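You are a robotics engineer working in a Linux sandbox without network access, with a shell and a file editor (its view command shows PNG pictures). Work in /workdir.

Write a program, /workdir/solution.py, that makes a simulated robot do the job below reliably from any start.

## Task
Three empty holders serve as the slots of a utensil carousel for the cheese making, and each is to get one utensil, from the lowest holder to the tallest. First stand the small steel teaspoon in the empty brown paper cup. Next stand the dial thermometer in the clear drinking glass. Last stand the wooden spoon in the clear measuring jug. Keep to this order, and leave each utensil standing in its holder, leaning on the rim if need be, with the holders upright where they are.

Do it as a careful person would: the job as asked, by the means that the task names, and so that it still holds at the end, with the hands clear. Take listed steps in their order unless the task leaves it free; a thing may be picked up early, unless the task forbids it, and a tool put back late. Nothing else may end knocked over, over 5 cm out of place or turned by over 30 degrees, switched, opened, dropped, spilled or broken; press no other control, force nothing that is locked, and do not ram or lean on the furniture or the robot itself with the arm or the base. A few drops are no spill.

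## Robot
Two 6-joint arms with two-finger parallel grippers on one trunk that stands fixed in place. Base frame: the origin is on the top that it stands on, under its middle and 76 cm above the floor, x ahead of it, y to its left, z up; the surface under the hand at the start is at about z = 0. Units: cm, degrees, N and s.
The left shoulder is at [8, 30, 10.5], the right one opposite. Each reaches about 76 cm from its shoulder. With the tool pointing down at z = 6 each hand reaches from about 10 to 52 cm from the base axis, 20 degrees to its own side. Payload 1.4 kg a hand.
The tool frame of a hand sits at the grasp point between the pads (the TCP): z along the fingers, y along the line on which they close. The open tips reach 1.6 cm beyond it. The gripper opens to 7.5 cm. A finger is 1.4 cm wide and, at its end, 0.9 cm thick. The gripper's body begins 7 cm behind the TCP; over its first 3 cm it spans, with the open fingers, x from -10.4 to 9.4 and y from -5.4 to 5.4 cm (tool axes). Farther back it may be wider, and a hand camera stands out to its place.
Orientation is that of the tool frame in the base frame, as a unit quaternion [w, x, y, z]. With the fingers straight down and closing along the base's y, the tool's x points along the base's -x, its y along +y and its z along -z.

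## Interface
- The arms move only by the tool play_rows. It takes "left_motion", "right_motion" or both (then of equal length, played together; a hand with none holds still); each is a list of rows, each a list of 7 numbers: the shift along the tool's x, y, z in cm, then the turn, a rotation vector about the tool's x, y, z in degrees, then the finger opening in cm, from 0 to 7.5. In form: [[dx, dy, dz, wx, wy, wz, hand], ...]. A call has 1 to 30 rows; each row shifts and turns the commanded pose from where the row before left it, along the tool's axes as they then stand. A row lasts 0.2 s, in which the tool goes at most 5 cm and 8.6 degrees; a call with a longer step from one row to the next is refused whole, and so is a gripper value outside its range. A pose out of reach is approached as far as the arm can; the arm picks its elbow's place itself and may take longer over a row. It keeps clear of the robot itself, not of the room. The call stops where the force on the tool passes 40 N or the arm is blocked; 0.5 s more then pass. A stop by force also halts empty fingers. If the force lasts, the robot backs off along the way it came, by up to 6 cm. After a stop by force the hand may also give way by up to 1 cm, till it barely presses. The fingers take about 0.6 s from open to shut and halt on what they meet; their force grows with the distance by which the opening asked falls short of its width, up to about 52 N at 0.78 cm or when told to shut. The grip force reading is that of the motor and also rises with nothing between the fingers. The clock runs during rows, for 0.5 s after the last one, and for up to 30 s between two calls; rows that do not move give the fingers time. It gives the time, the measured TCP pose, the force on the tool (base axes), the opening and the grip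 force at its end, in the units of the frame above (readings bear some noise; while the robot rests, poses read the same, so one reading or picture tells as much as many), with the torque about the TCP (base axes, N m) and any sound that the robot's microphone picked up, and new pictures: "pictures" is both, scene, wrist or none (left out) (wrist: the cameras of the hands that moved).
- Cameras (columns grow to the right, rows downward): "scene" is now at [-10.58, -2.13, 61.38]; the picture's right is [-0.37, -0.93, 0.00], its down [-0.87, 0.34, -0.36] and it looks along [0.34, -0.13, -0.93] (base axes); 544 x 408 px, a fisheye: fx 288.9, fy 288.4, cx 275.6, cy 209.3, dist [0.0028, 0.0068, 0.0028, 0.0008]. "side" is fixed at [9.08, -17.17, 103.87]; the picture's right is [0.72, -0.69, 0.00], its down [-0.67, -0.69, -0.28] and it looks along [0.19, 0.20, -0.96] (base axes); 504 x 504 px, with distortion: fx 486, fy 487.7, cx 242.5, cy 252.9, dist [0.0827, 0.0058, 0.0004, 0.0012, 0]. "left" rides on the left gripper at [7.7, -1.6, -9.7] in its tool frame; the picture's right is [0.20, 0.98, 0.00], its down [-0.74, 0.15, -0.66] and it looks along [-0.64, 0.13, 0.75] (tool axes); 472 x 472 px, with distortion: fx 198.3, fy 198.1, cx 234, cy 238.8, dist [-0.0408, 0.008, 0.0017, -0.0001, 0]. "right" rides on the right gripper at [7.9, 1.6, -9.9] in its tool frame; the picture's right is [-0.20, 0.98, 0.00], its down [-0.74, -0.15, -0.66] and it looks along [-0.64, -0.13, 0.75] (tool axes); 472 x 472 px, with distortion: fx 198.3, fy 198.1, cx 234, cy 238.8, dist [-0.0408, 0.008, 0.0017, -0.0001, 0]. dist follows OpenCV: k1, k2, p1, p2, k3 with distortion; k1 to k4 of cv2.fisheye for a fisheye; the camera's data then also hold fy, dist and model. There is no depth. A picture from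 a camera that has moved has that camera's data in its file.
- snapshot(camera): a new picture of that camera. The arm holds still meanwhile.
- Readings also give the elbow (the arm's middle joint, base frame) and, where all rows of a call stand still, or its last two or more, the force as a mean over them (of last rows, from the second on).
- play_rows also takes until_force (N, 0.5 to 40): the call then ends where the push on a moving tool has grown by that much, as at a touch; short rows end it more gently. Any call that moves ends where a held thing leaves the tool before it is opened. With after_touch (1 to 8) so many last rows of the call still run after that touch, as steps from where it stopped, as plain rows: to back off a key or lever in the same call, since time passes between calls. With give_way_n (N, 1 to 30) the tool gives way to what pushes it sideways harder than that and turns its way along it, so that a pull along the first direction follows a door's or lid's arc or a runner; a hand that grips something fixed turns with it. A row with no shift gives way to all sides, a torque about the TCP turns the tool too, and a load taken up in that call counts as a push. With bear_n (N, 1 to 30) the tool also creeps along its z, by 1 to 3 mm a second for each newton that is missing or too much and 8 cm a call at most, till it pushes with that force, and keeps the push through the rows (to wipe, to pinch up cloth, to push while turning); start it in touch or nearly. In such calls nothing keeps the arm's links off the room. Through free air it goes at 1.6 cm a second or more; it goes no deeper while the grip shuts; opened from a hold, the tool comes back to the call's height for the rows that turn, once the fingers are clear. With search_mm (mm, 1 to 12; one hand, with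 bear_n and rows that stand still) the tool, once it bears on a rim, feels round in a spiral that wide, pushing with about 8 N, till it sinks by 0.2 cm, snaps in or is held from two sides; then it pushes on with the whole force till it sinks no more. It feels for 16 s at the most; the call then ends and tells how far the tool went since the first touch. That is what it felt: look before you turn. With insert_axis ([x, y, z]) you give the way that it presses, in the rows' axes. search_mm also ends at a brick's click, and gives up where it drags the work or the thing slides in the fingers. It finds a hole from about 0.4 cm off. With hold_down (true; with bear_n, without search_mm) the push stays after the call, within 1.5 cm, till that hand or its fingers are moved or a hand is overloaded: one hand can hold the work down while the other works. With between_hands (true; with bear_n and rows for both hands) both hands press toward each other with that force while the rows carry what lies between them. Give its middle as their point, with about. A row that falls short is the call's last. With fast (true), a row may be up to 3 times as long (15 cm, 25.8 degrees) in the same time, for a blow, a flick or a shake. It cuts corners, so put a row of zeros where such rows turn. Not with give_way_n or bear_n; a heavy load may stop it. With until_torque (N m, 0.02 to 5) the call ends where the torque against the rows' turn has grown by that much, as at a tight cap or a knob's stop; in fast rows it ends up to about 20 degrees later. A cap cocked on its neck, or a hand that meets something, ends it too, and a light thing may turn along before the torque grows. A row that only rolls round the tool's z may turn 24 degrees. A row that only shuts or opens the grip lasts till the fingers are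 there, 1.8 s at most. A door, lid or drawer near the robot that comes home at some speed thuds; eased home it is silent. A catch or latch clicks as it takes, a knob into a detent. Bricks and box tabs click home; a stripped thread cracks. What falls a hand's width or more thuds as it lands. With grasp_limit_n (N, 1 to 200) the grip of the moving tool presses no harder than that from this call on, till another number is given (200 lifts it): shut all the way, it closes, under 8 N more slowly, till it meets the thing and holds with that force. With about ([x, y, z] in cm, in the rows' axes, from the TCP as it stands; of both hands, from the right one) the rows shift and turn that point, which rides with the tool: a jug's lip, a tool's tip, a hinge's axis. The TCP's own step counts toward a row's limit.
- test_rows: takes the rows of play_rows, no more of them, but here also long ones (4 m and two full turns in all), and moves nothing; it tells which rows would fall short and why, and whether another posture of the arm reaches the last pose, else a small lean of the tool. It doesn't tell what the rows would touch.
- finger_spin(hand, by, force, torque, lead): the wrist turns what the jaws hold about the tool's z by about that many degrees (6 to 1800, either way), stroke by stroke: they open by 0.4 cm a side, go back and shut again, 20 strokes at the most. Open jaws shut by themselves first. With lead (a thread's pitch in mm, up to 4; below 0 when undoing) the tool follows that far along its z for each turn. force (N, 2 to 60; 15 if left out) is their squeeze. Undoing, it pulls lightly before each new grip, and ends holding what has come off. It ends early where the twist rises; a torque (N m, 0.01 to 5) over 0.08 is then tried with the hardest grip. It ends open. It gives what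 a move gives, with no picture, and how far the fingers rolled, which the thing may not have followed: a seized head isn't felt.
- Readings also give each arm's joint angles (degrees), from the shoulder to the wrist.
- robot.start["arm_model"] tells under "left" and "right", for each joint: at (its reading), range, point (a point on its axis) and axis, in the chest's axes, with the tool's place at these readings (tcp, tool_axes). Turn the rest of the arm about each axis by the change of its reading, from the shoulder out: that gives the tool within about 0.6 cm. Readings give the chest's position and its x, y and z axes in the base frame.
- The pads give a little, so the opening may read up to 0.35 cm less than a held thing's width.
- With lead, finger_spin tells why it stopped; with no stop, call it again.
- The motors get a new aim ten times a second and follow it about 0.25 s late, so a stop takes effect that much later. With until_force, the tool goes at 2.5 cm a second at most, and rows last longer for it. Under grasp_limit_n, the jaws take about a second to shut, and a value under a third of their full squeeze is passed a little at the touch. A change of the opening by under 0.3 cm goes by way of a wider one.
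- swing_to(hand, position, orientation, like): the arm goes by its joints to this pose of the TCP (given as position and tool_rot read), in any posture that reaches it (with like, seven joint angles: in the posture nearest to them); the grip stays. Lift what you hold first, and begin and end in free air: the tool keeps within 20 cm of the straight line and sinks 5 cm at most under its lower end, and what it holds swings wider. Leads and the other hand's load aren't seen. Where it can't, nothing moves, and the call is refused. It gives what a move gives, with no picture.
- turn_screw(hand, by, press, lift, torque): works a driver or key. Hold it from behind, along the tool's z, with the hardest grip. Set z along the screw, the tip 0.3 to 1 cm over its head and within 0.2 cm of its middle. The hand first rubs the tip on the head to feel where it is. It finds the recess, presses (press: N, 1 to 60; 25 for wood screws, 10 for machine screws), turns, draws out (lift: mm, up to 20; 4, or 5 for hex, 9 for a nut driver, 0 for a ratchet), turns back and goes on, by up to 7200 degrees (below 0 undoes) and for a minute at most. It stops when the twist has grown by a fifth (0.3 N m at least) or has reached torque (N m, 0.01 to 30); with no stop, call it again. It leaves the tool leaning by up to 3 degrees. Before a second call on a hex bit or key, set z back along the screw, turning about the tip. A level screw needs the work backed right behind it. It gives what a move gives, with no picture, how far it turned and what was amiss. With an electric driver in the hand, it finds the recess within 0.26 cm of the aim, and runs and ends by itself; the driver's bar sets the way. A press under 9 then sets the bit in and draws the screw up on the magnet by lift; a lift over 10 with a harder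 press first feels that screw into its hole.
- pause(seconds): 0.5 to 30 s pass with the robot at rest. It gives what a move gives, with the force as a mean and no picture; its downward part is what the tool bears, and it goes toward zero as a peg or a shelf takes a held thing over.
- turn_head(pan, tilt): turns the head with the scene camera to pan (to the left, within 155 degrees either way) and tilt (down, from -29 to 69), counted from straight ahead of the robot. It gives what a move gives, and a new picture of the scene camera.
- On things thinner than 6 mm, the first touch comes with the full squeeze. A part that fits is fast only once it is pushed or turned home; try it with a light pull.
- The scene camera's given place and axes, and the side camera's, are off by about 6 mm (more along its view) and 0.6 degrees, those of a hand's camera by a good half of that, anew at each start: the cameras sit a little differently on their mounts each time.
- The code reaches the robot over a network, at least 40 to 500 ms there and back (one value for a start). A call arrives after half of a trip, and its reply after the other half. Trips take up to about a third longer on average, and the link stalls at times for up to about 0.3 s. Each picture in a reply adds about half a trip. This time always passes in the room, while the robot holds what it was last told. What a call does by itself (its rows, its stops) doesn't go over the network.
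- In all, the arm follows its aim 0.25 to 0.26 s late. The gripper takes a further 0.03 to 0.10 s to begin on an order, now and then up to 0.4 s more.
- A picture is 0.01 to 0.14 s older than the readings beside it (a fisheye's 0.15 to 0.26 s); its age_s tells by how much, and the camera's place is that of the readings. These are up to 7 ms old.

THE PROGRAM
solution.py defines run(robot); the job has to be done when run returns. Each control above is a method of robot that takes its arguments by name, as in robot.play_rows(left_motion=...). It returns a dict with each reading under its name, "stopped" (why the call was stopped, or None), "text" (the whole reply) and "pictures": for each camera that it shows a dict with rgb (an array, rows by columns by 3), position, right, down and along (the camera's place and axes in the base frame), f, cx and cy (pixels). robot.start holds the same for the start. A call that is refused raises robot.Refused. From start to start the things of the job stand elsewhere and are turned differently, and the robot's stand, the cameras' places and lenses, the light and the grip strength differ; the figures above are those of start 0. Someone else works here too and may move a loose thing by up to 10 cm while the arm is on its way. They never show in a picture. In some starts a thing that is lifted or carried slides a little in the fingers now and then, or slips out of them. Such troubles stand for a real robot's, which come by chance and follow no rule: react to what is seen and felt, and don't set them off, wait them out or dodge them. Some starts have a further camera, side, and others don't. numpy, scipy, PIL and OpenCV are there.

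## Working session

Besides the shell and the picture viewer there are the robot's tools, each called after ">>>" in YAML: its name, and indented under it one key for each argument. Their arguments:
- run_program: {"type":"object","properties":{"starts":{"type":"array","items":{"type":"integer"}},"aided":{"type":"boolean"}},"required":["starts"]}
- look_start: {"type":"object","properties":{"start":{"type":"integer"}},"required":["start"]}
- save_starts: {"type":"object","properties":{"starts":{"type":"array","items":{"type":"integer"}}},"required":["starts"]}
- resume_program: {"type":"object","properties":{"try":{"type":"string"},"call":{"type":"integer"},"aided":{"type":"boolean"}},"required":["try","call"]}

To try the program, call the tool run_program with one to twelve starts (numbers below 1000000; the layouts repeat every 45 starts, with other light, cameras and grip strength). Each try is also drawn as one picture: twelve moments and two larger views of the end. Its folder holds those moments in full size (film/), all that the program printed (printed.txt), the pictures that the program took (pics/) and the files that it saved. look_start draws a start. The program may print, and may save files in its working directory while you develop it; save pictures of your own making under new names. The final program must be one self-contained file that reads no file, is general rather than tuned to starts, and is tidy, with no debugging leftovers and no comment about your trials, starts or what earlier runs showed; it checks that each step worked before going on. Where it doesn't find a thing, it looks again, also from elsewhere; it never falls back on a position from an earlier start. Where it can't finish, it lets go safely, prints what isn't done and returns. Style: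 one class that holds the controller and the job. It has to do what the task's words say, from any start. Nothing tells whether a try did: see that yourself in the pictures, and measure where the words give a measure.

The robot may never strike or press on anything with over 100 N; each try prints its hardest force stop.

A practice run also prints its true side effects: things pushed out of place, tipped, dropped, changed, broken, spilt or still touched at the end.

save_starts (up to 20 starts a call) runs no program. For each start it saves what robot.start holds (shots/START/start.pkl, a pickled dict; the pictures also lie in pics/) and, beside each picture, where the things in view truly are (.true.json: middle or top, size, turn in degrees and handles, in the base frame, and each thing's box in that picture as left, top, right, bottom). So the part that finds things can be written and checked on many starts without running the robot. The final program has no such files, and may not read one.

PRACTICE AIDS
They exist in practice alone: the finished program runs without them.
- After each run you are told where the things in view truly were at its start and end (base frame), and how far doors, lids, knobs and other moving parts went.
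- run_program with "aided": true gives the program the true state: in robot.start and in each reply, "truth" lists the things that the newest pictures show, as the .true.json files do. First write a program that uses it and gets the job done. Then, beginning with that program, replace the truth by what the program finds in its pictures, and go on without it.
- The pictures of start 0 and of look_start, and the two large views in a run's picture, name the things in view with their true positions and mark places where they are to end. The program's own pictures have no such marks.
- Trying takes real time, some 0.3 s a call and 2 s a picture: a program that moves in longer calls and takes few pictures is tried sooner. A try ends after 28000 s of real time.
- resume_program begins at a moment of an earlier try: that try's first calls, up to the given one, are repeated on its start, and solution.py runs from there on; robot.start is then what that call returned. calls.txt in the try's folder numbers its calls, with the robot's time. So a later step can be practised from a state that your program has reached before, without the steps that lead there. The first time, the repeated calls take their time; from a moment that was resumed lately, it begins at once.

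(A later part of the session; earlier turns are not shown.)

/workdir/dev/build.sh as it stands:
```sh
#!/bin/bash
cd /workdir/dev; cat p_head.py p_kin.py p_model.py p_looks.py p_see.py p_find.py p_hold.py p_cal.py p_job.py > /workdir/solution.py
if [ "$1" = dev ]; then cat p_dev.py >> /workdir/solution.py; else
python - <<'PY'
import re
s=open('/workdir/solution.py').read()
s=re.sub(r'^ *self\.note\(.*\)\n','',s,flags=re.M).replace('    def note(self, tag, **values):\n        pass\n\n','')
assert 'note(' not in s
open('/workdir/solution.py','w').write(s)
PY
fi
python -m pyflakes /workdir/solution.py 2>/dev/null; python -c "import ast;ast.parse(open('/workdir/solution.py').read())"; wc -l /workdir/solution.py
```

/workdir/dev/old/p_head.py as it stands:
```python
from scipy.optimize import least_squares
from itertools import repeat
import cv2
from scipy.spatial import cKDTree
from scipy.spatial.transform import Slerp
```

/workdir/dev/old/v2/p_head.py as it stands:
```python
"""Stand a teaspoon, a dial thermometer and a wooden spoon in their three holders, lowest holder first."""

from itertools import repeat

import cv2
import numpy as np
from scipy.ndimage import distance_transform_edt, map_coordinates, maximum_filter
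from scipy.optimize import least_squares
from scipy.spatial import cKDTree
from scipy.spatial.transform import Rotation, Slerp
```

View /workdir/runs/041_start173/film.png

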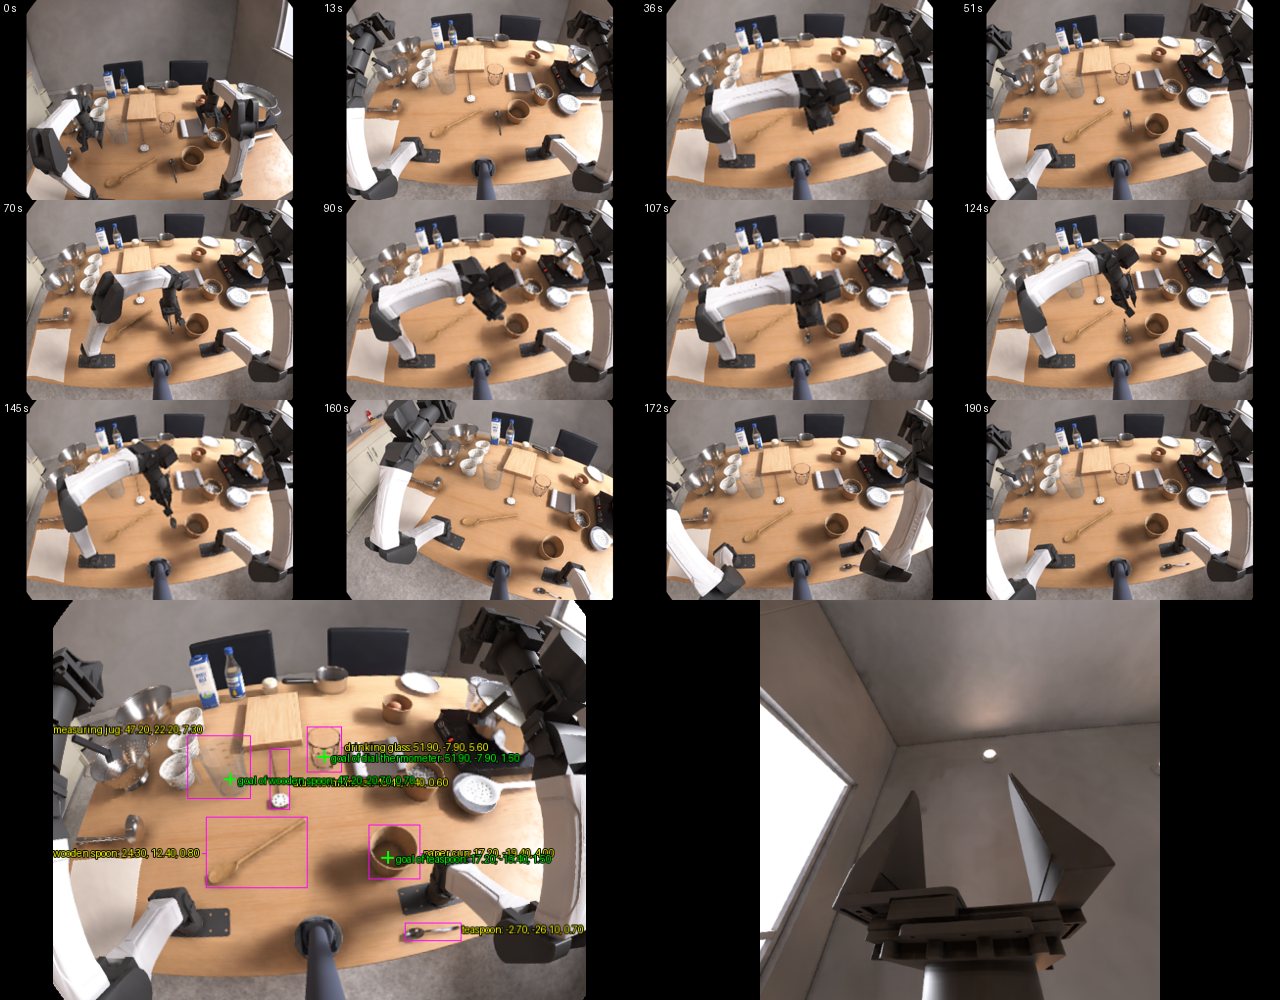

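```bash
cd /workdir/dev; grep -c . /tmp/mock_nt.txt; grep -n "Stopped" /tmp/mock_nt.txt | cut -c1-150; pgrep -fa mock; ./build.sh; awk 'length>120{print FILENAME": "FNR": "length}' ../solution.py; sed -n 1,400p ../solution.py | cut -c1-160
```

```text
67
40:1039 m4 5s  | c0.3 r10 | cinf t22  Stopped: no hand can get at the dial thermometer.
59:1057 m3 6s  | c0.2 r10 | cinf t0  Stopped: no hand can get at the dial thermometer.
1453 /workdir/solution.py
"""Stand a teaspoon, a dial thermometer and a wooden spoon in their three holders, lowest holder first."""

from collections import namedtuple
from itertools import product, repeat

import cv2
import numpy as np
from scipy.ndimage import distance_transform_edt, map_coordinates, maximum_filter
from scipy.optimize import least_squares
from scipy.spatial import cKDTree
from scipy.spatial.transform import Rotation, Slerp

UP = np.array([0.0, 0.0, 1.0])
HANDS = ("left", "right")
FOOT = {"left": np.array([6.0, 30.0, 0.0]), "right": np.array([6.0, -30.0, 0.0])}

# The arms: the signs and ranges of the six joints (degrees), and the sizes of the links (cm).
SENSE = {"left": np.array([-1, 1, 1, 1, -1, -1]), "right": np.ones(6)}
LIMITS = np.array([[-146, 146], [-86, 116], [20, 172], [-86, 86], [-78, 78], [-116, 116]])
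SHOULDER = np.array([2.0, 10.5])
UPPER_ARM, FOREARM, FOREARM_SKEW, WRIST = 26.4, 25.22, -13.76, 7.4
NEAREST_WRIST = 5.5
WRIST_TO_TCP = np.array([4.4, 0.0, 16.63])


def turn(axis, degrees):
    """Rotation matrices about a coordinate axis (0, 1 or 2)."""
    angle = np.radians(np.asarray(degrees, float))
    i, j = (axis + 1) % 3, (axis + 2) % 3
    matrix = np.zeros(angle.shape + (3, 3))
    matrix[..., axis, axis] = 1
    matrix[..., i, i] = matrix[..., j, j] = np.cos(angle)
    matrix[..., j, i] = np.sin(angle)
    matrix[..., i, j] = -np.sin(angle)
    return matrix


def heading(degrees):
    return turn(2, degrees)[..., 0]


def nearness(places):
    """How far places on the table lie within the zones round the arms' feet and the mast where hands are hampered."""
    zones = [(foot, 19.0) for foot in FOOT.values()] + [(np.zeros(3), 14.0)]
    return np.max([np.maximum(reach - np.linalg.norm((places - middle)[..., :2], axis=-1), 0)
                   for middle, reach in zones], 0)


def forward(hand, q):
    """Joint centres from the shoulder to the TCP, the wrist's frame and the tool's frame."""
    q = np.asarray(q, float)
    plane = turn(2, q[..., 0])
    upper = plane @ turn(1, q[..., 1])
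    fore = plane @ turn(1, q[..., 1] + q[..., 2] + FOREARM_SKEW)
    wrist = plane @ turn(1, q[..., 1] + q[..., 2] + q[..., 3])
    tool = wrist @ turn(0, q[..., 4]) @ turn(2, q[..., 5])
    steps = [FOOT[hand] + SHOULDER[0] * plane[..., 0] + SHOULDER[1] * UP, UPPER_ARM * upper[..., 2],
             FOREARM * fore[..., 2], WRIST * wrist[..., 2], tool @ WRIST_TO_TCP]
    return np.cumsum(steps, axis=0), wrist, tool


def inverse(hand, position, tool):
    """Joint angles for tool poses, and how many degrees they keep from a limit or from folding over the foot."""
    centre = position - tool @ WRIST_TO_TCP - FOOT[hand]
    yaw = np.degrees(np.arctan2(centre[..., 1], centre[..., 0]))
    local = turn(2, -yaw) @ tool
    pitch = (np.arctan2(local[..., 0, 2], local[..., 2, 2]) + np.pi / 4) % (2 * np.pi) - np.pi / 4
    swing = -np.arcsin(np.clip(local[..., 1, 2], -1, 1))
    roll = np.arctan2(local[..., 1, 0], local[..., 1, 1])
    radius = np.hypot(centre[..., 0], centre[..., 1])
    out = radius - WRIST * np.sin(pitch) - SHOULDER[0]
    up = centre[..., 2] - WRIST * np.cos(pitch) - SHOULDER[1]
    cosine = (out ** 2 + up ** 2 - UPPER_ARM ** 2 - FOREARM ** 2) / (2 * UPPER_ARM * FOREARM)
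    bend = np.arccos(np.clip(cosine, -1, 1))
    lift = np.arctan2(out, up) - np.arctan2(FOREARM * np.sin(bend), UPPER_ARM + FOREARM * np.cos(bend))
    elbow = bend - np.radians(FOREARM_SKEW)
    q = np.stack([yaw, *np.degrees([lift, elbow, pitch - lift - elbow, swing, roll])], -1)
    return q, np.minimum(np.minimum(q - LIMITS[:, 0], LIMITS[:, 1] - q).min(-1), 2 * (radius - NEAREST_WRIST))


def withdrawn(position, tool):
    """A tool pose with the fingers drawn back from what they held."""
    return position - 4 * tool[..., 2] + 1.0 * UP, tool


def raised(hand, position, tool, lift):
    """A tool pose lifted up, and tipped and shifted outward as far as the wrist asks for."""
    position = position + lift * UP
    for _ in range(6):
        q = inverse(hand, position, tool)[0]
        plane = turn(2, q[..., 0])
        tool = plane @ turn(1, 0.6 * np.minimum(LIMITS[3, 1] - 9 - q[..., 3], 0)) @ np.swapaxes(plane, -1, -2) @ tool
        radius = ((position - tool @ WRIST_TO_TCP - FOOT[hand]) * plane[..., 0]).sum(-1, keepdims=True)
        position = position + np.clip(NEAREST_WRIST + 4 - radius, 0, lift / 16) * plane[..., 0]
    return position, tool


# Utensils run from the working end (which goes into the holder) to the top end; distances count from the working end.
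# balance: where the weight sits; opening, squeeze: of the fingers that take it; held: the widths that mean a hold;
# leans: the angles at which it goes in; slack: its gap to the rim; drop: its height over the holder's floor when let
# go; seat: how much farther it is fed in to feel for the floor;
# outline: (distance, half width); grips: (distance, cost of choosing it);
# shaft: from where to where it can be taken to be moved out of a tight spot;
# bulge: (distance, height) of the bowl or dial next to the shaft; contrast: how much it stands out in a picture.
UTENSILS = {
    "teaspoon": dict(
        length=14.0, balance=5.5, opening=3.4, squeeze=15, held=(0.06, 1.3),
        leans=(24, 33), slack=3.4, drop=1.6, seat=0.0,
        outline=[(0, 0.3), (0.7, 1.0), (2.2, 1.45), (3.8, 1.1), (4.7, 0.3), (14, 0.5)],
        grips=[(9.3, 0.0), (11.3, 1.0), (7.3, 2.0)],
        shaft=(5.8, 13.2), bulge=(3.8, 1.4), contrast=0.25),
    "dial thermometer": dict(
        length=24.5, balance=18.0, opening=3.4, squeeze=200, held=(0.08, 0.6),
        leans=(31, 33), slack=1.75, drop=0.0, seat=1.5,
        outline=[(0, 0.2), (19.3, 0.25), (20.3, 1.9), (22, 2.5), (23.7, 1.9), (24.5, 0.4)],
        grips=[(17.3, 0.0), (16.0, 0.3), (14.0, 1.5), (12.0, 3.0)],
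        shaft=(1.5, 18.0), bulge=(19.8, 1.2), contrast=0.12),
    "wooden spoon": dict(
        length=29.9, balance=12.0, opening=4.0, squeeze=200, held=(0.7, 1.5),
        leans=(14, 22), slack=2.5, drop=0.9, seat=0.0,
        outline=[(0, 0.4), (1.2, 1.7), (4, 2.4), (6.8, 1.7), (8.6, 0.5), (29.9, 0.5)],
        grips=[(18.5, 0.0), (21.5, 0.5), (25.0, 1.5), (16.0, 0.8), (12.5, 2.0)],
        shaft=(10.0, 28.5), bulge=(7.0, 1.6), contrast=0.22),
}
# Holders are cones with a radius at the rim and at the foot; floor is the height of the inner bottom;
# tones: how much cooler than the table the mouth and the wall look.
HOLDERS = {
    "paper cup": dict(height=8.0, rim=5.35, foot=4.7, floor=0.6, tones=(-0.18, -0.18)),
    "drinking glass": dict(height=11.2, rim=4.75, foot=3.6, floor=1.4, tones=(0.0, 0.05)),
    "measuring jug": dict(height=14.5, rim=6.15, foot=4.95, floor=0.5, tones=(0.1, 0.33)),
}
STEPS = {"teaspoon": "paper cup", "dial thermometer": "drinking glass", "wooden spoon": "measuring jug"}
LYING_HEIGHT = 0.5

# The gripper as balls (x, y, z, radius) in the tool's frame.
FINGER = np.array([[0, 0.4, 1.0, 0.6], [0, 0.6, -0.3, 0.9], [-0.6, 0.9, -1.9, 1.4], [-2.1, 0.9, -1.3, 1.2],
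                   [-1, 1.5, -4, 1.9], [-3.7, 1.3, -3.8, 1.6], [-6, 1.2, -5.1, 1.6], [-8.6, 1.0, -5.9, 1.6]])
PALM = np.array([[x, y, -7.7, 2.5] for x in (-8, -4.6, -1.2) for y in (-2.6, 2.6)] + [[-4.4, 0, -12, 3.3]])
CAMERA = np.array([[8.3, 1.7, -10.5, 2.1], [4.8, 1.0, -11.3, 1.2], [1.5, 0.5, -12, 1.3]])
FINGER_SLANT = 36
PUSH_GAP = 2.0
TILTS = (20, 10, 0, -12, -24)
TIP_BALLS, LINK_BALLS, SELF_LINKS = 6, 11, 7

# A way to take a utensil: the opening and the grip with which the fingers come down, and their grip when shut.
Option = namedtuple("Option", "hand opening approach grip cost")


def unit(vector):
    return vector / np.linalg.norm(vector, axis=-1, keepdims=True)


def utensil_frame(direction, roll=0.0):
    """Axes of a utensil: x towards its working end, z through its underside."""
    across = unit(np.cross(direction, UP))
    return np.stack([direction, across, np.cross(direction, across)], -1) @ turn(0, roll)


def utensil_balls(name, step=1.2):
    """Balls (x, y, z, radius) that cover a utensil in its own frame, the working end at the origin."""
    spec = UTENSILS[name]
    along = np.linspace(0.3, spec["length"] - 0.3, int(spec["length"] / step) + 1)
    half = np.interp(along, *np.transpose(spec["outline"]))
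    radius = np.minimum(half, 0.7)
    return np.array([[-a, side * (h - r), 0, r] for a, h, r in zip(along, half, radius)
                     for side in ((-1, 1) if h > r else (0,))])


def grip_of(distance, tilt, side, twist=0):
    """The tool's place and axes in the utensil's frame; side says which way the tool's x points.

    With a twist the fingers straddle the utensil askew, and turn it on the table as they shut.
    """
    axes = turn(2, twist) @ turn(1, tilt) @ turn(2, 0 if side > 0 else 180)
    reach = (1.6 + 0.7 * abs(np.tan(np.radians(tilt)))) - LYING_HEIGHT / np.cos(np.radians(tilt))
    return np.array([-distance, 0, 0]) - reach * axes[:, 2], axes


def clears_bulge(name, distance, tilt, side):
    """Whether the slanting backs of the fingers pass over a utensil's bowl or dial with this grip."""
    place, height = UTENSILS[name]["bulge"]
    behind = side * (place - distance)
    return behind < 0 or (behind - 0.7) * np.tan(np.radians(FINGER_SLANT - side * tilt)) > height


def grip_options(name, tight=False):
    """The usual ways to take a utensil, or the further ones that only serve to move it out of a tight spot.

    A slight tilt is best, since fingertips that stand flat on the table judder as they shut.
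    """
    spec = UTENSILS[name]
    grips, tilts, twists = spec["grips"], TILTS, (0,)
    if tight:
        grips = [(distance, 2 + abs(distance - spec["balance"]) / 4) for distance in np.linspace(*spec["shaft"], 7)]
        tilts, twists = TILTS + (-35, -45), (0, -28, 28, -52, 52)
    return [Option(hand, spec["opening"] / np.cos(np.radians(twist)),
                   grip_of(distance, side * tilt, side, twist), grip_of(distance, side * tilt, side),
                   cost + (min(side * tilt, 0) / 20) ** 2 + (tilt / 40) ** 2 + 1.5 * (tilt == 0) + abs(twist) / 10)
            for hand, (distance, cost), side, tilt, twist in product(HANDS, grips, (1, -1), tilts, twists)
            if clears_bulge(name, distance, side * tilt, side)]


def hand_balls(hand, opening):
    """Balls that cover the gripper in the tool's frame, the fingertips first."""
    finger = FINGER + [0, opening / 2, 0, 0]
    both = np.stack([finger, finger * [1, -1, 1, 1]], 1).reshape(-1, 4)
    return np.vstack([both, PALM, CAMERA * [1, SENSE[hand][0], 1, 1]])


def tool_pose(end, axes, grip):
    """The tool's place and axes with which a grip puts a utensil's working end and axes there."""
    return end + (axes @ grip[0][..., None])[..., 0], axes @ grip[1]


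def held_pose(position, tool, grip):
    """The working end and the axes of a utensil in a grip."""
    axes = tool @ np.swapaxes(grip[1], -1, -2)
    return position - (axes @ grip[0][..., None])[..., 0], axes


def held_balls(name, grip):
    """Balls that cover a held utensil in the tool's frame, its working end first."""
    balls = utensil_balls(name, 2.0)
    return np.c_[(balls[:, :3] - grip[0]) @ grip[1], balls[:, 3]]


def arm_balls(hand, q, carried):
    """Centres and radii of the balls carried in the tool's frame, followed by those of the arm's links."""
    (shoulder, elbow, knuckle, wrist, tcp), wrist_axes, tool = forward(hand, q)
    crook = elbow + 6.0 * unit(np.cross(knuckle - elbow, wrist_axes[..., 1])) + 0.06 * (knuckle - elbow)
    links = [(wrist, 4.0), (wrist - 5.5 * wrist_axes[..., 0], 4.2), (knuckle, 4.7)]
    links += [(crook + part * (knuckle - crook), 4.5) for part in (0.75, 0.5, 0.25)] + [(crook, 5.0), (elbow, 5.5)]
    links += [(shoulder + part * (elbow - shoulder), 4.3) for part in (0.75, 0.5, 0.25)]
    centres = np.concatenate([tcp[..., None, :] + carried[:, :3] @ np.swapaxes(tool, -1, -2),
                              np.stack([centre for centre, _ in links], -2)], -2)
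    return centres, np.r_[carried[:, 3], [radius for _, radius in links]]


def free_space(centres, radii, tree, grounded=0):
    """The gap from each ball of an arm to the room, the table and the arm itself; the first balls may be grounded."""
    gaps = np.minimum(tree.query(centres, distance_upper_bound=11)[0], 11)
    gaps[..., grounded:] = np.minimum(gaps[..., grounded:], centres[..., grounded:, 2])
    gaps[..., -2:] = 11
    apart = np.linalg.norm(centres[..., :-LINK_BALLS, None, :] - centres[..., None, -SELF_LINKS:, :], axis=-1)
    gaps[..., :-LINK_BALLS] = np.minimum(gaps[..., :-LINK_BALLS], (apart - radii[-SELF_LINKS:]).min(-1))
    return gaps - radii


def hidden_share(eye, points, centres, radii):
    """For each set of balls: the share of the points that an eye sees in line with it."""
    along = (centres - eye) @ np.swapaxes(unit(points - eye), -1, -2)
    missed = np.sum((centres - eye) ** 2, -1, keepdims=True) - along ** 2
    return (missed < (radii[:, None] + 0.8) ** 2).any(-2).mean(-1)


def cone_radius(spec, rise):
    """A holder's radius at a share of its height."""
    return spec["foot"] + (spec["rim"] - spec["foot"]) * rise


def cone_points(centre, spec, step=0.8):
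    """Points on the wall of a holder."""
    ring = heading(np.linspace(0, 360, int(2 * np.pi * spec["rim"] / step), endpoint=False))
    rise = np.linspace(0, 1, int(spec["height"] / step) + 2)[:, None, None]
    return (centre + cone_radius(spec, rise) * ring + spec["height"] * rise * UP).reshape(-1, 3)


def utensil_points(name, end, axes):
    balls = utensil_balls(name)
    return ball_points(end + balls[:, :3] @ axes.T, balls[:, 3])


def ball_points(centres, radii):
    """Points on the surfaces of balls."""
    directions = unit(np.array([d for d in np.ndindex(3, 3, 3) if d != (1, 1, 1)]) - 1.0)
    return (centres[:, None] + radii[:, None, None] * directions).reshape(-1, 3)


def jug_handle(centre, yaws):
    """For each direction, points along the jug's handle, which reaches out at the top and hangs down."""
    out, height = np.transpose([(7, 13), (8.3, 13), (9.2, 12), (9.4, 10.5), (9.4, 9), (9.3, 7.5), (9.2, 6), (9.2, 4.7)])
    return centre + out[:, None] * heading(yaws)[:, None] + height[:, None] * UP


def lying(name, place):
    """The working end and the axes of a utensil that lies on the table at (x, y, yaw)."""
    direction = heading(place[..., 2])
    return place * [1, 1, 0] + LYING_HEIGHT * UP + UTENSILS[name]["length"] / 2 * direction, utensil_frame(direction)


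def pushed(name, place, distance, shift):
    """Where a lying utensil ends up when it is pushed along its y at a distance from its working end."""
    spec = UTENSILS[name]
    lever, reach = spec["balance"] - distance, spec["length"] / 2 - distance
    yaw = place[2] - np.degrees(np.arctan(shift * lever / (lever ** 2 + (spec["length"] / 4) ** 2)))
    spot = place + reach * heading(place[2]) + shift * heading(place[2] - 90)
    return np.r_[(spot - reach * heading(yaw))[:2], yaw]


def push_poses(name, distance, shift):
    """Tool poses, in a utensil's frame, that set the shut fingertips on the table beside it, ready to push."""
    azimuth, lean, roll = np.reshape(np.meshgrid(range(0, 360, 45), (12, 32), range(0, 360, 30)), (3, -1))
    axes = turn(2, azimuth) @ turn(1, lean) @ turn(2, roll)
    aside = np.interp(distance, *np.transpose(UTENSILS[name]["outline"])) + PUSH_GAP
    position = np.array([-distance, -np.sign(shift) * aside, LYING_HEIGHT]) - 1.6 * axes[..., 2]
    position[:, 2] -= 0.9 * np.sin(np.radians(lean))
    fingers = hand_balls("right", 0.0)[:2 * len(FINGER)]
    centres = position[:, None] + fingers[:, :3] @ np.swapaxes(axes, 1, 2)
    gaps = cKDTree(utensil_points(name, np.zeros(3), np.eye(3))).query(centres)[0] - fingers[:, 3]
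    backs_rise = (axes @ turn(1, -FINGER_SLANT))[:, 2, 0] > 0.25
    usable = backs_rise & (gaps.min(1) > 0.5)
    return position[usable], axes[usable]


def leaning(holder, azimuth, foothold=None):
    """The working end and the axes of a utensil on a holder's rim, from the holder's middle.

    The utensil points down towards the azimuth. It stands at a foothold (a complex number), or else near the wall.
    """
    spec = HOLDERS[holder]
    if foothold is None:
        foothold = (spec["foot"] - 1) * np.exp(1j * np.radians(azimuth))
    end = np.stack(np.broadcast_arrays(foothold.real, foothold.imag, spec["floor"] + 0.2), -1)
    return end, utensil_frame(unit(end - (spec["height"] * UP - (spec["rim"] - 0.5) * heading(azimuth))))


def stand_balls():
    """Centres and radii of balls that cover the head, its leaning mast and the feet of both arms."""
    balls = [(0, 0, 1.5, 4.7), (0, 0, 5.5, 3.7), (-15, 0, 62, 10)]
    balls += [(2.4 - 0.3 * z, 0, z, 2.5) for z in range(9, 55, 3)]
    for x, y, _ in FOOT.values():
        balls += [(x, y, 3, 4.8), (x, y, 9, 5.5)]
        balls += [(x + dx, y + dy, -0.2, 1.8) for dx in (-2.2, 0, 2.2) for dy in np.linspace(-8.5, 8.5, 8)]
    return np.array(balls)[:, :3], np.array(balls)[:, 3]
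# For each part of a lying utensil: where it begins, the height at which its outline is seen, and the weights of an
# edge there, a cooler inside, a yellower inside, a lighter inside and foreign tones around. A good match gives 1.
UTENSIL_LOOKS = {
    "teaspoon": [(0, 1.15, 0.21, 0.15, -0.28, -0.15, -1.0), (4.7, 1.3, 0.13, 0.03, 0.0, -0.12, -1.2),
                 (9.3, 0.65, 0.19, 0.03, -0.08, -0.24, -2.2)],
    "dial thermometer": [(0, 0.7, 0.22, 0.60, -0.69, -0.34, -1.8), (19.3, 1.15, 0.05, 0.25, -0.46, 0.0, -1.5)],
    "wooden spoon": [(0, 1.0, 0.26, -0.25, 1.35, 0.5, -2.2), (8.6, 0.6, 0.36, 0.0, 1.2, 0.25, -6.4)],
}
# For a holder: the weights of an edge and of a cooler inside at the far rim, the near rim, the sides and the foot,
# then those of the misfit of its tones in the mouth and on the wall.
HOLDER_LOOKS = {
    "paper cup": (0.16, -0.03, 0.24, -0.23, 0.12, 0.0, 0.16, -0.05, -0.45, -0.22),
    "drinking glass": (0.42, -0.05, 0.22, 0.26, 0.11, 0.16, 0.16, 0.25, -0.98, -1.19),
    "measuring jug": (0.16, 0.12, 0.15, -0.16, 0.17, 0.31, 0.13, 0.1, -0.51, -0.63),
}

WORK_AREA = ((0, 64), (-62, 78))
CLUTTER_AREA, CLUTTER_HEIGHT = ((0, 80), (-80, 95)), 21
CLUTTER_CORNER = np.array([CLUTTER_AREA[0][0], CLUTTER_AREA[1][0], 0.5])
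MOUNT_SPREAD = np.array([0.3, 0.3, 0.5, 0.35, 0.35, 0.35])
SOFTNESS = 0.7


def project(picture, points):
    """Pixel coordinates of points in the base frame."""
    axes = np.float32([picture["right"], picture["down"], picture["along"]])
    local = (np.float32(points) - np.float32(picture["position"])) @ axes.T
    off_axis = np.hypot(local[..., 0], local[..., 1]) + 1e-6
    angle = np.arctan2(off_axis, local[..., 2])
    k = [float(value) for value in picture.get("dist", [0] * 5)]
    if picture.get("model") != "fisheye":
        angle, k = np.tan(np.minimum(angle, 1.2)), [k[0], k[1], k[4], 0.0]
    square = angle * angle
    scale = angle * (1 + square * (k[0] + square * (k[1] + square * (k[2] + square * k[3])))) / off_axis
    focus = np.float32([picture["f"], picture.get("fy", picture["f"])])
    return local[..., :2] * scale[..., None] * focus + np.float32([picture["cx"] - 0.5, picture["cy"] - 0.5])


def sample(image, pixels):
    """An image's values at rows of pixel coordinates; zero outside of it."""
    return cv2.remap(image, np.ascontiguousarray(pixels), None, cv2.INTER_LINEAR)


def table_grid(window, step, height):
    """Points at one height over a window ((x from, x to), (y from, y to)), as rows and columns."""
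    xs, ys = (np.arange(low, high, step) for low, high in window)
    return np.stack(np.broadcast_arrays(xs[:, None], ys, height), -1)


def around(place, reach):
    return [(value - reach, value + reach) for value in place[:2]]


def shrunk(picture, factor):
    lens = {key: factor * picture.get(key, picture["f"]) for key in ("f", "fy", "cx", "cy")}
    rgb = cv2.resize(picture["rgb"], None, fx=factor, fy=factor, interpolation=cv2.INTER_AREA)
    return dict(picture, rgb=rgb, **lens)


def blur(image, sigma):
    return cv2.GaussianBlur(image, (0, 0), sigma)


def slope(image):
    """An image's gradient as complex numbers."""
    return (cv2.Sobel(image, -1, 1, 0) + 1j * cv2.Sobel(image, -1, 0, 1)) / 8
```

```bash
pkill -f mock_nt.py; cd /workdir/dev; sed -n 400,722p ../solution.py | cut -c1-160
```

```text
    return (cv2.Sobel(image, -1, 1, 0) + 1j * cv2.Sobel(image, -1, 0, 1)) / 8


def clear_of(picture, centres, radii):
    """The pixels of a picture that these balls leave uncovered."""
    shown = np.ones(picture["rgb"].shape[:2], np.uint8)
    ahead = (centres - picture["position"]) @ picture["along"] > radii
    for pixels in project(picture, ball_points(centres[ahead], 1.08 * radii[ahead])).reshape(-1, 26, 2):
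        cv2.fillConvexPoly(shown, cv2.convexHull(np.int32(np.round(pixels))), 0)
    return shown


def study(picture, centres, radii):
    """A picture together with the cues for finding things; the balls of the robot hide parts of it."""
    shown = cv2.erode(np.uint8(blur(picture["rgb"], 2).max(2) > 5), np.ones((7, 7))) * clear_of(picture, centres, radii)
    logs = np.log(blur(np.float32(picture["rgb"]), SOFTNESS) + 8)
    warmth = logs[..., 0] - logs[..., 2]
    top = project(picture, table_grid(WORK_AREA, 1.0, 0.0))
    usual = np.percentile(sample(warmth, top)[sample(shown, top) > 0], 65)
    bare = np.float32(np.abs(warmth / usual - 1) < 0.3) * shown

    def over_table(image, reach):
        return image - (blur(image * bare, reach) + 1e-3 * np.median(image[bare > 0])) / (blur(bare, reach) + 1e-3)

    light, yellow = logs.mean(2), logs[..., 1] - (logs[..., 0] + logs[..., 2]) / 2
    tones = np.dstack([-over_table(warmth, 16) / usual, np.clip(10 * over_table(yellow, 10), -0.6, 0.6),
                       np.clip(over_table(light, 6), -0.5, 0.5)])
    shade, tint = slope(light) * SOFTNESS / 0.02, slope(warmth) * SOFTNESS / 0.014
    edge = (shade ** 2 + tint ** 2) / (blur(np.abs(shade) ** 2 + np.abs(tint) ** 2, 2.5 * SOFTNESS) + 1)
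    tint = tint / np.sqrt(blur(np.abs(tint) ** 2, 2.5 * SOFTNESS) + 1)
    lines = np.dstack([edge.real, edge.imag, tint.real, tint.imag])
    return dict(picture, shown=np.float32(shown), logs=logs,
                lines=np.float32(lines * shown[..., None]), tones=np.float32(tones * shown[..., None]))


def line_cues(view, starts, ends):
    """For short steps of an outline: how clearly an edge runs there, and how much cooler its left side is."""
    starts, ends = project(view, starts), project(view, ends)
    x, y = np.moveaxis(unit(ends - starts + 1e-6), -1, 0)
    cues = sample(view["lines"], (starts + ends) / 2)
    return (y * y - x * x) * cues[..., 0] - 2 * x * y * cues[..., 1], x * cues[..., 3] - y * cues[..., 2]


def cut_down(view, shown):
    """A view with only these pixels left in it."""
    cues = {key: view[key] * shown[..., None] for key in ("lines", "tones")}
    return dict(view, shown=view["shown"] * shown, **cues)


def without(view, surfaces):
    """A view with things cut out of it, each given by points on its surface."""
    covered = np.zeros(view["shown"].shape, np.uint8)
    for points in surfaces:
        cv2.fillConvexPoly(covered, cv2.convexHull(np.int32(project(view, points))), 1)
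    return cut_down(view, 1 - cv2.dilate(covered, np.ones((7, 7))))


def filled(view, other):
    """A view whose hidden parts are taken from another one of the same camera."""
    layers = {key: np.where(view["shown"][..., None] > 0, view[key], other[key]) for key in ("logs", "lines", "tones")}
    return dict(view, shown=np.maximum(view["shown"], other["shown"]), **layers)


def changes(before, after, shift=(0.0, 0.0)):
    """A view of how much is new, apart from soft shadows and from things that moved by a shift in pixels."""
    shown = before["shown"] * after["shown"]
    moved = cv2.warpAffine(before["logs"], np.c_[np.eye(2), shift], shown.shape[::-1])
    amounts = []
    for change in (after["logs"] - before["logs"], after["logs"] - moved):
        levels = np.uint8(np.clip(128.5 + 100 * change * shown[..., None], 0, 255))
        shadows = cv2.medianBlur(levels, 35) / np.float32(100) - 1.28
        amounts.append(np.sqrt(((change - shadows) ** 2).mean(2)))
    return dict(after, shown=cv2.erode(shown, np.ones((3, 3))), new=np.min(amounts, 0))


def utensil_pattern(name):
    """Samples of a lying utensil as complex numbers round its middle, for each of its parts.

    A part has points on the outline, the outline's direction there, points inside and points around.
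    """
    spec = UTENSILS[name]
    along, half = np.transpose(spec["outline"])
    side = spec["length"] / 2 - along + 1j * half
    corners = np.r_[side, side[::-1].conj(), side[0]]
    run = np.r_[0, np.cumsum(np.abs(np.diff(corners)))]
    loop = np.interp(np.linspace(0, run[-1], 81), run, corners)
    outline, steps = (loop[1:] + loop[:-1]) / 2, np.diff(loop)
    balls = utensil_balls(name, spec["length"] / 16)
    inside = spec["length"] / 2 + balls[:, 0] + 1j * balls[:, 1]
    ends = np.outer((-1, 1), spec["length"] / 2 + np.array([1.2, 1.6, 2.0])).ravel()
    beside = np.r_[(outline - 1.4j * steps / np.abs(steps))[::2], ends]
    borders = [look[0] for look in UTENSIL_LOOKS[name][1:]]
    edge, inner, outer = (np.digitize(spec["length"] / 2 - spots.real, borders) for spots in (outline, inside, beside))
    angles = np.degrees(np.angle(steps))
    return [(outline[edge == part], angles[edge == part], inside[inner == part], beside[outer == part])
            for part in range(len(borders) + 1)]


def remoteness(places, window):
    """What is taken off the score of a match for lying far from the middle of a window."""
    return 0.01 * np.maximum(np.linalg.norm(places[..., :2] - np.mean(window, 1), axis=-1) - 30, 0)


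def match_utensil(view, name, window, yaws, step, surround=1.0):
    """The score and the place (x, y, yaw) of the best match for a lying utensil within a window."""
    rim = int((UTENSILS[name]["length"] / 2 + 2.5) / step) + 1
    parts = []
    for (_, height, *weights), pattern in zip(UTENSIL_LOOKS[name], utensil_pattern(name)):
        grid = table_grid(np.add(window, [-rim * step, rim * step]), step, height)
        cues = [line_cues(view, grid - half, grid + half) for half in 0.1 * heading(np.arange(12) * 15)]
        edge, cooler = np.moveaxis(cues, 1, 0)
        cool, yellow, light = np.moveaxis(sample(view["tones"], project(view, grid)), -1, 0)
        parts.append((np.concatenate([weights[0] * edge + side * weights[1] * cooler for side in (1, -1)]),
                      weights[2] * yellow + weights[3] * light,
                      weights[4] * np.clip(np.abs(cool) - 0.05, 0, 0.5), *pattern))
    grid = grid[rim:-rim, rim:-rim]
    remote = remoteness(grid, window)

    def mean(points, layers):
        total = np.zeros(grid.shape[:2], np.float32)
        for cell, layer in zip(np.round(points / step) + rim * (1 + 1j), layers):
            total += layer[int(cell.real):, int(cell.imag):][:len(total), :total.shape[1]]
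        return total / len(points)

    matches = []
    for yaw in yaws:
        spin = np.exp(1j * np.radians(yaw))
        total = sum(mean(outline * spin, (lines[k] for k in np.int32(np.round((angles + yaw) / 15)) % 24))
                    + mean(inside * spin, repeat(inner)) + surround * mean(beside * spin, repeat(outer))
                    for lines, inner, outer, outline, angles, inside, beside in parts) - remote
        matches.append((total.max(), *grid.reshape(-1, 3)[np.argmax(total), :2], yaw))
    score, *place = max(matches)
    return score, np.array(place)


def holder_pattern(spec):
    """Samples of a holder seen along +x: its outlines as polylines, then points in its mouth and on its wall."""
    def on_cone(angles, rise, part=1.0):
        rise = np.reshape(rise, (-1, 1))
        return part * cone_radius(spec, rise) * heading(angles) + spec["height"] * rise * UP

    down = np.linspace(0.9, 0.1, 7)
    outlines = [on_cone(np.linspace(-103, 103, 15), 1), on_cone(np.linspace(103, 257, 12), 1), on_cone(103, down),
                on_cone(np.linspace(103, 257, 10), 0), on_cone(257, down[::-1])]
    mouth = on_cone(np.arange(0, 360, 45), 1, 0.55)
    wall = on_cone(np.tile([135, 165, 195, 225], 3), np.repeat([0.2, 0.45, 0.7], 4))
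    return outlines, mouth, wall


def holder_cues(view, spec, centres):
    """For each place of a holder: how well its outlines and its tones are met."""
    away = centres - view["position"]
    axes = turn(2, np.degrees(np.arctan2(away[:, 1], away[:, 0]))).transpose(0, 2, 1)
    outlines, mouth, wall = holder_pattern(spec)
    far, near, left, foot, right = (np.mean(line_cues(view, points[:, :-1], points[:, 1:]), -1)
                                    for points in (centres[:, None] + outline @ axes for outline in outlines))
    tones = [sample(view["tones"], project(view, centres[:, None] + points @ axes))[..., 0] for points in (mouth, wall)]
    misfit = [np.minimum(np.abs(seen - usual), 0.5).mean(1) for seen, usual in zip(tones, spec["tones"])]
    return np.vstack([far, near, (left + right) / 2, foot, misfit]).T


def holder_scores(view, name, grid):
    return np.array([holder_cues(view, HOLDERS[name], row) for row in grid]) @ HOLDER_LOOKS[name]


def match_holder(view, name, window, step):
    """The score and the place (x, y, 0) of the best match for a holder within a window."""
    grid = table_grid(window, step, 0.0)
    scores = holder_scores(view, name, grid)
    return scores.max(), grid.reshape(-1, 3)[np.argmax(scores)]


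def refine(view, name, place):
    """The score and the place of the best match for a thing close to a place."""
    if name in UTENSILS:
        return match_utensil(view, name, around(place, 1.0), place[2] + np.arange(-4, 4.1, 0.5), 0.12)
    return match_holder(view, name, around(place, 1.0), 0.1)


def locate_holder(view, name):
    """The score and the place of the best match for a holder in the whole work area."""
    return refine(view, name, match_holder(view, name, WORK_AREA, 0.4)[1])


def locate_utensil(view, name, middle):
    """The score and the place of the best match for a lying utensil; it is expected in front of the holders' middle."""
    window = (0, 56), (middle[1] - 72, middle[1] + 72)
    score, place = refine(view, name, match_utensil(view, name, window, np.arange(0, 360, 3.0), 0.35)[1])
    return score - remoteness(place, window), place


def alike(place, other):
    """Whether two matches (x, y, yaw) are of the same thing at the same place."""
    return np.linalg.norm((place - other)[:2]) < 3 and abs((place[2] - other[2] + 180) % 360 - 180) < 6


def shift_of(before, after, name, place):
    """How strongly two views suggest that a thing has left its place, or has turned up near it."""
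    if name in UTENSILS:
        return refine(before, name, place)[0] - refine(after, name, place)[0]
    grid = table_grid(around(place, 11.25), 0.45, 0.0)
    old, new = holder_scores(before, name, grid), holder_scores(after, name, grid)
    there = np.linalg.norm(grid - place, axis=-1) < 1.5
    return (old - maximum_filter(new, 5))[there].max() + (new - maximum_filter(old, 5)).max()


def possible_handles(view, centre):
    """Points on the jug's handle in all directions that the view leaves open. The handle shows as a pale bar."""
    yaws = np.arange(0, 360, 5.0)
    handles = jug_handle(centre, yaws)

    def coolness(shift):
        pixels = project(view, handles[:, 2:] + shift)
        return np.where(sample(view["shown"], pixels) > 0.99, sample(view["tones"], pixels)[..., 0], np.nan)

    bare = np.all([np.abs(coolness(out * heading(yaws)[:, None])) < 0.05 for out in (-0.5, 0, 0.5)], 0).any(1)
    aside = 1.3 * unit(np.cross(centre - view["position"], UP))
    bar = np.nan_to_num(np.clip(coolness(0) - np.maximum(coolness(aside), coolness(-aside)), -0.1, 0.15)).mean(1)
    return handles[bar > 0.08 if bar.max() > 0.1 else ~bare].reshape(-1, 3)


def clutter_distances(view, known, extra):
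    """Distances, on a grid of 1 cm, from whatever else may stand on the table, and from some extra points.

    A spot counts as taken for most of the way up to where the view shows bare table, or a known thing, behind it.
    """
    foreign = np.uint8(blur(np.abs(view["tones"][..., 0]), 1.2) > 0.1)
    foreign = cv2.morphologyEx(foreign, cv2.MORPH_CLOSE, np.ones((5, 5)))
    foreign = cv2.morphologyEx(foreign * np.uint8(without(view, known)["shown"]), cv2.MORPH_OPEN, np.ones((5, 5)))
    layers = [sample(foreign | (view["shown"] < min(z, 1)), project(view, table_grid(CLUTTER_AREA, 1.0, 1.4 * z + 0.5)))
              for z in range(CLUTTER_HEIGHT)]
    solid = np.pad(np.logical_and.accumulate(np.dstack(layers), 2), ((0, 0), (0, 0), (0, 12)))
    solid[tuple(np.int32(np.round(extra - CLUTTER_CORNER)).T)] = True
    return distance_transform_edt(~solid) - 0.5


def rod_evidence(view, name, ends, axes):
    """For poses of a utensil: the apparent length (cm) over which a new rod shows, less that over which none does."""
    spec = UTENSILS[name]
    along = np.arange(0.2, spec["length"], 0.4)
    points = ends[:, None] - along[:, None] * axes[:, None, :, 0]
    aside = np.cross(unit(points - view["position"]), axes[:, None, :, 0])
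    apparent = 0.4 * np.linalg.norm(aside, axis=-1)
    aside = unit(aside) * (np.interp(along, *np.transpose(spec["outline"]))[:, None] + 0.6)
    left, middle, right = (sample(view["new"], project(view, points + side * aside)) for side in (-1, 0, 1))
    ridge = np.clip((middle - (left + right) / 2) / spec["contrast"], -1, 1) - 0.25
    return (apparent * ridge * sample(view["shown"], project(view, points))).sum(1)


def best_fit(score, spread, random):
    """The numbers with the highest score, sought in ever narrower clouds that start round zero."""
    cloud = random.normal(0, spread, (4000, len(spread))) * random.choice([0.3, 1.0], (4000, len(spread)))
    for scale in (0.15, 0.1, 0.05, 0.02):
        best = cloud[np.argsort(score(cloud))[-int(300 * scale):]]
        others = random.choice(best, 800) + random.normal(0, np.multiply(scale, spread), (800, len(spread)))
        cloud = np.vstack([best, others])
    return cloud[np.argmax(score(cloud))]


def slipped(grip, slips):
    """Grips after slips: shifts along the utensil's axes (cm), then turns about its y and z (degrees)."""
    return grip[0] + slips[..., :3], turn(2, -slips[..., 4]) @ turn(1, -slips[..., 3]) @ grip[1]


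def seen_slip(view, name, position, tool, grip, random):
    """How a held utensil has slipped in the fingers. It mostly slides and pivots downward."""
    overhang = -grip[0][0] - UTENSILS[name]["balance"]
    down = np.array([4.0, 0.7, 0.7, 40 if overhang > -2 else 10, 3.0])
    up = np.array([1.2, 0.7, 0.7, 40 if overhang < 2 else 10, 3.0])

    def score(slips):
        rarity = ((slips / np.where(slips < 0, down, up)) ** 2).sum(1) / 2
        rarity += 0.7 * np.log1p((slips[:, [0, 3]] / [1.0, 4.0]) ** 2).sum(1)
        return rod_evidence(view, name, *held_pose(position, tool, slipped(grip, slips))) - 0.3 * rarity

    return best_fit(score, [2.0, 0.8, 0.8, 25, 4], random)


def seen_leaning(view, name, centre, random):
    """The pose, from the holder's middle, in which a utensil shows best in its holder, and the evidence for it."""
    holder = STEPS[name]

    def poses(numbers):
        foothold = numbers[:, 0] + 1j * numbers[:, 1]
        foothold /= np.maximum(np.abs(foothold) / (HOLDERS[holder]["foot"] - 0.5), 1)
        return leaning(holder, numbers[:, 2], foothold)

    def evidence(numbers):
        ends, axes = poses(numbers)
        return rod_evidence(view, name, centre + ends, axes)

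    numbers = best_fit(evidence, [4, 4, 180], random)[None]
    return [part[0] for part in poses(numbers)], evidence(numbers)[0]


def remounted(picture, error):
    """A picture whose camera is shifted (cm) and turned (degrees) about its own axes."""
    axes = np.array([picture["right"], picture["down"], picture["along"]], float)
    right, down, along = Rotation.from_rotvec(error[3:], degrees=True).as_matrix().T @ axes
    return dict(picture, position=picture["position"] + error[:3] @ axes, right=right, down=down, along=along)


def mount_error(picture):
    """How the head's camera sits on its mount, told from the inner ends of the plates under the arms."""
    view = study(picture, np.zeros((0, 3)), np.zeros(0))
    shifts = table_grid(around((0, 0), 3.5), 0.08, 0.0).reshape(-1, 1, 3)
    corners = np.array([(3.4, 5.5, 0), (3.4, 9.4, 0), (2.8, 10, 0), (-2.8, 10, 0), (-3.4, 9.4, 0), (-3.4, 5.5, 0)])
    outlines = np.array([foot + [-0.1, 0, 0.5] - np.sign(foot[1]) * np.linspace(corners[:-1], corners[1:], 4, axis=1)
                         for foot in FOOT.values()])
    steps = [(outline[:, :-1].reshape(-1, 3), outline[:, 1:].reshape(-1, 3)) for outline in outlines]
    fits = np.array([np.sum(line_cues(view, shifts + starts, shifts + ends), 0) for starts, ends in steps]).mean(2)
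    fits -= 0.4 * ((shifts - shifts[np.argmax(fits.max(0))]) ** 2).sum((1, 2))
    marks = [(end, project(view, end + shifts[np.argmax(fit), 0]))
             for end, fit in zip(outlines[:, 2].mean(1), fits) if fit.max() > 1.3]

    def misfit(error):
        misses = [(project(remounted(view, error), mark) - pixel) / 0.3 for mark, pixel in marks]
        return np.concatenate(misses + [error / MOUNT_SPREAD])

    return least_squares(misfit, np.full(6, 0.1), diff_step=0.1).x


PARK = np.array([4.0, -42, 100, 18, 0, 0])  # joint angles of a folded arm
```

```bash
cd /workdir/dev; head -3 p_looks.py; tail -3 p_model.py; printf '\n\n' | cat - p_looks.py > /tmp/pl && cp /tmp/pl p_looks.py; ./build.sh; python - <<'E'
import ast,re
s=open('/workdir/solution.py').read()
t=ast.parse(s)
names=[n.name for n in ast.walk(t) if isinstance(n,(ast.FunctionDef,ast.ClassDef))]
for n in t.body:
    if isinstance(n,ast.Assign):
        for x in ast.walk(n.targets[0]):
            if isinstance(x,ast.Name): names.append(x.id)
    if isinstance(n,(ast.Import,ast.ImportFrom)):
        names+=[a.asname or a.name for a in n.names]
print([n for n in names if len(re.findall(r'\b'+n+r'\b',s))<2])
print(re.findall(r'\n{4,}',s), 'open(' in s, [l for l in s.split('\n') if l.endswith(' ')])
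E
cp ../solution.py old/clean_042.py; mkdir -p old/c8; cp p_*.py old/c8/
```

```text
# For each part of a lying utensil: where it begins, the height at which its outline is seen, and the weights of an
# edge there, a cooler inside, a yellower inside, a lighter inside and foreign tones around. A good match gives 1.
UTENSIL_LOOKS = {
        balls += [(x, y, 3, 4.8), (x, y, 9, 5.5)]
        balls += [(x + dx, y + dy, -0.2, 1.8) for dx in (-2.2, 0, 2.2) for dy in np.linspace(-8.5, 8.5, 8)]
    return np.array(balls)[:, :3], np.array(balls)[:, 3]
1455 /workdir/solution.py
['__init__']
[] False []
```

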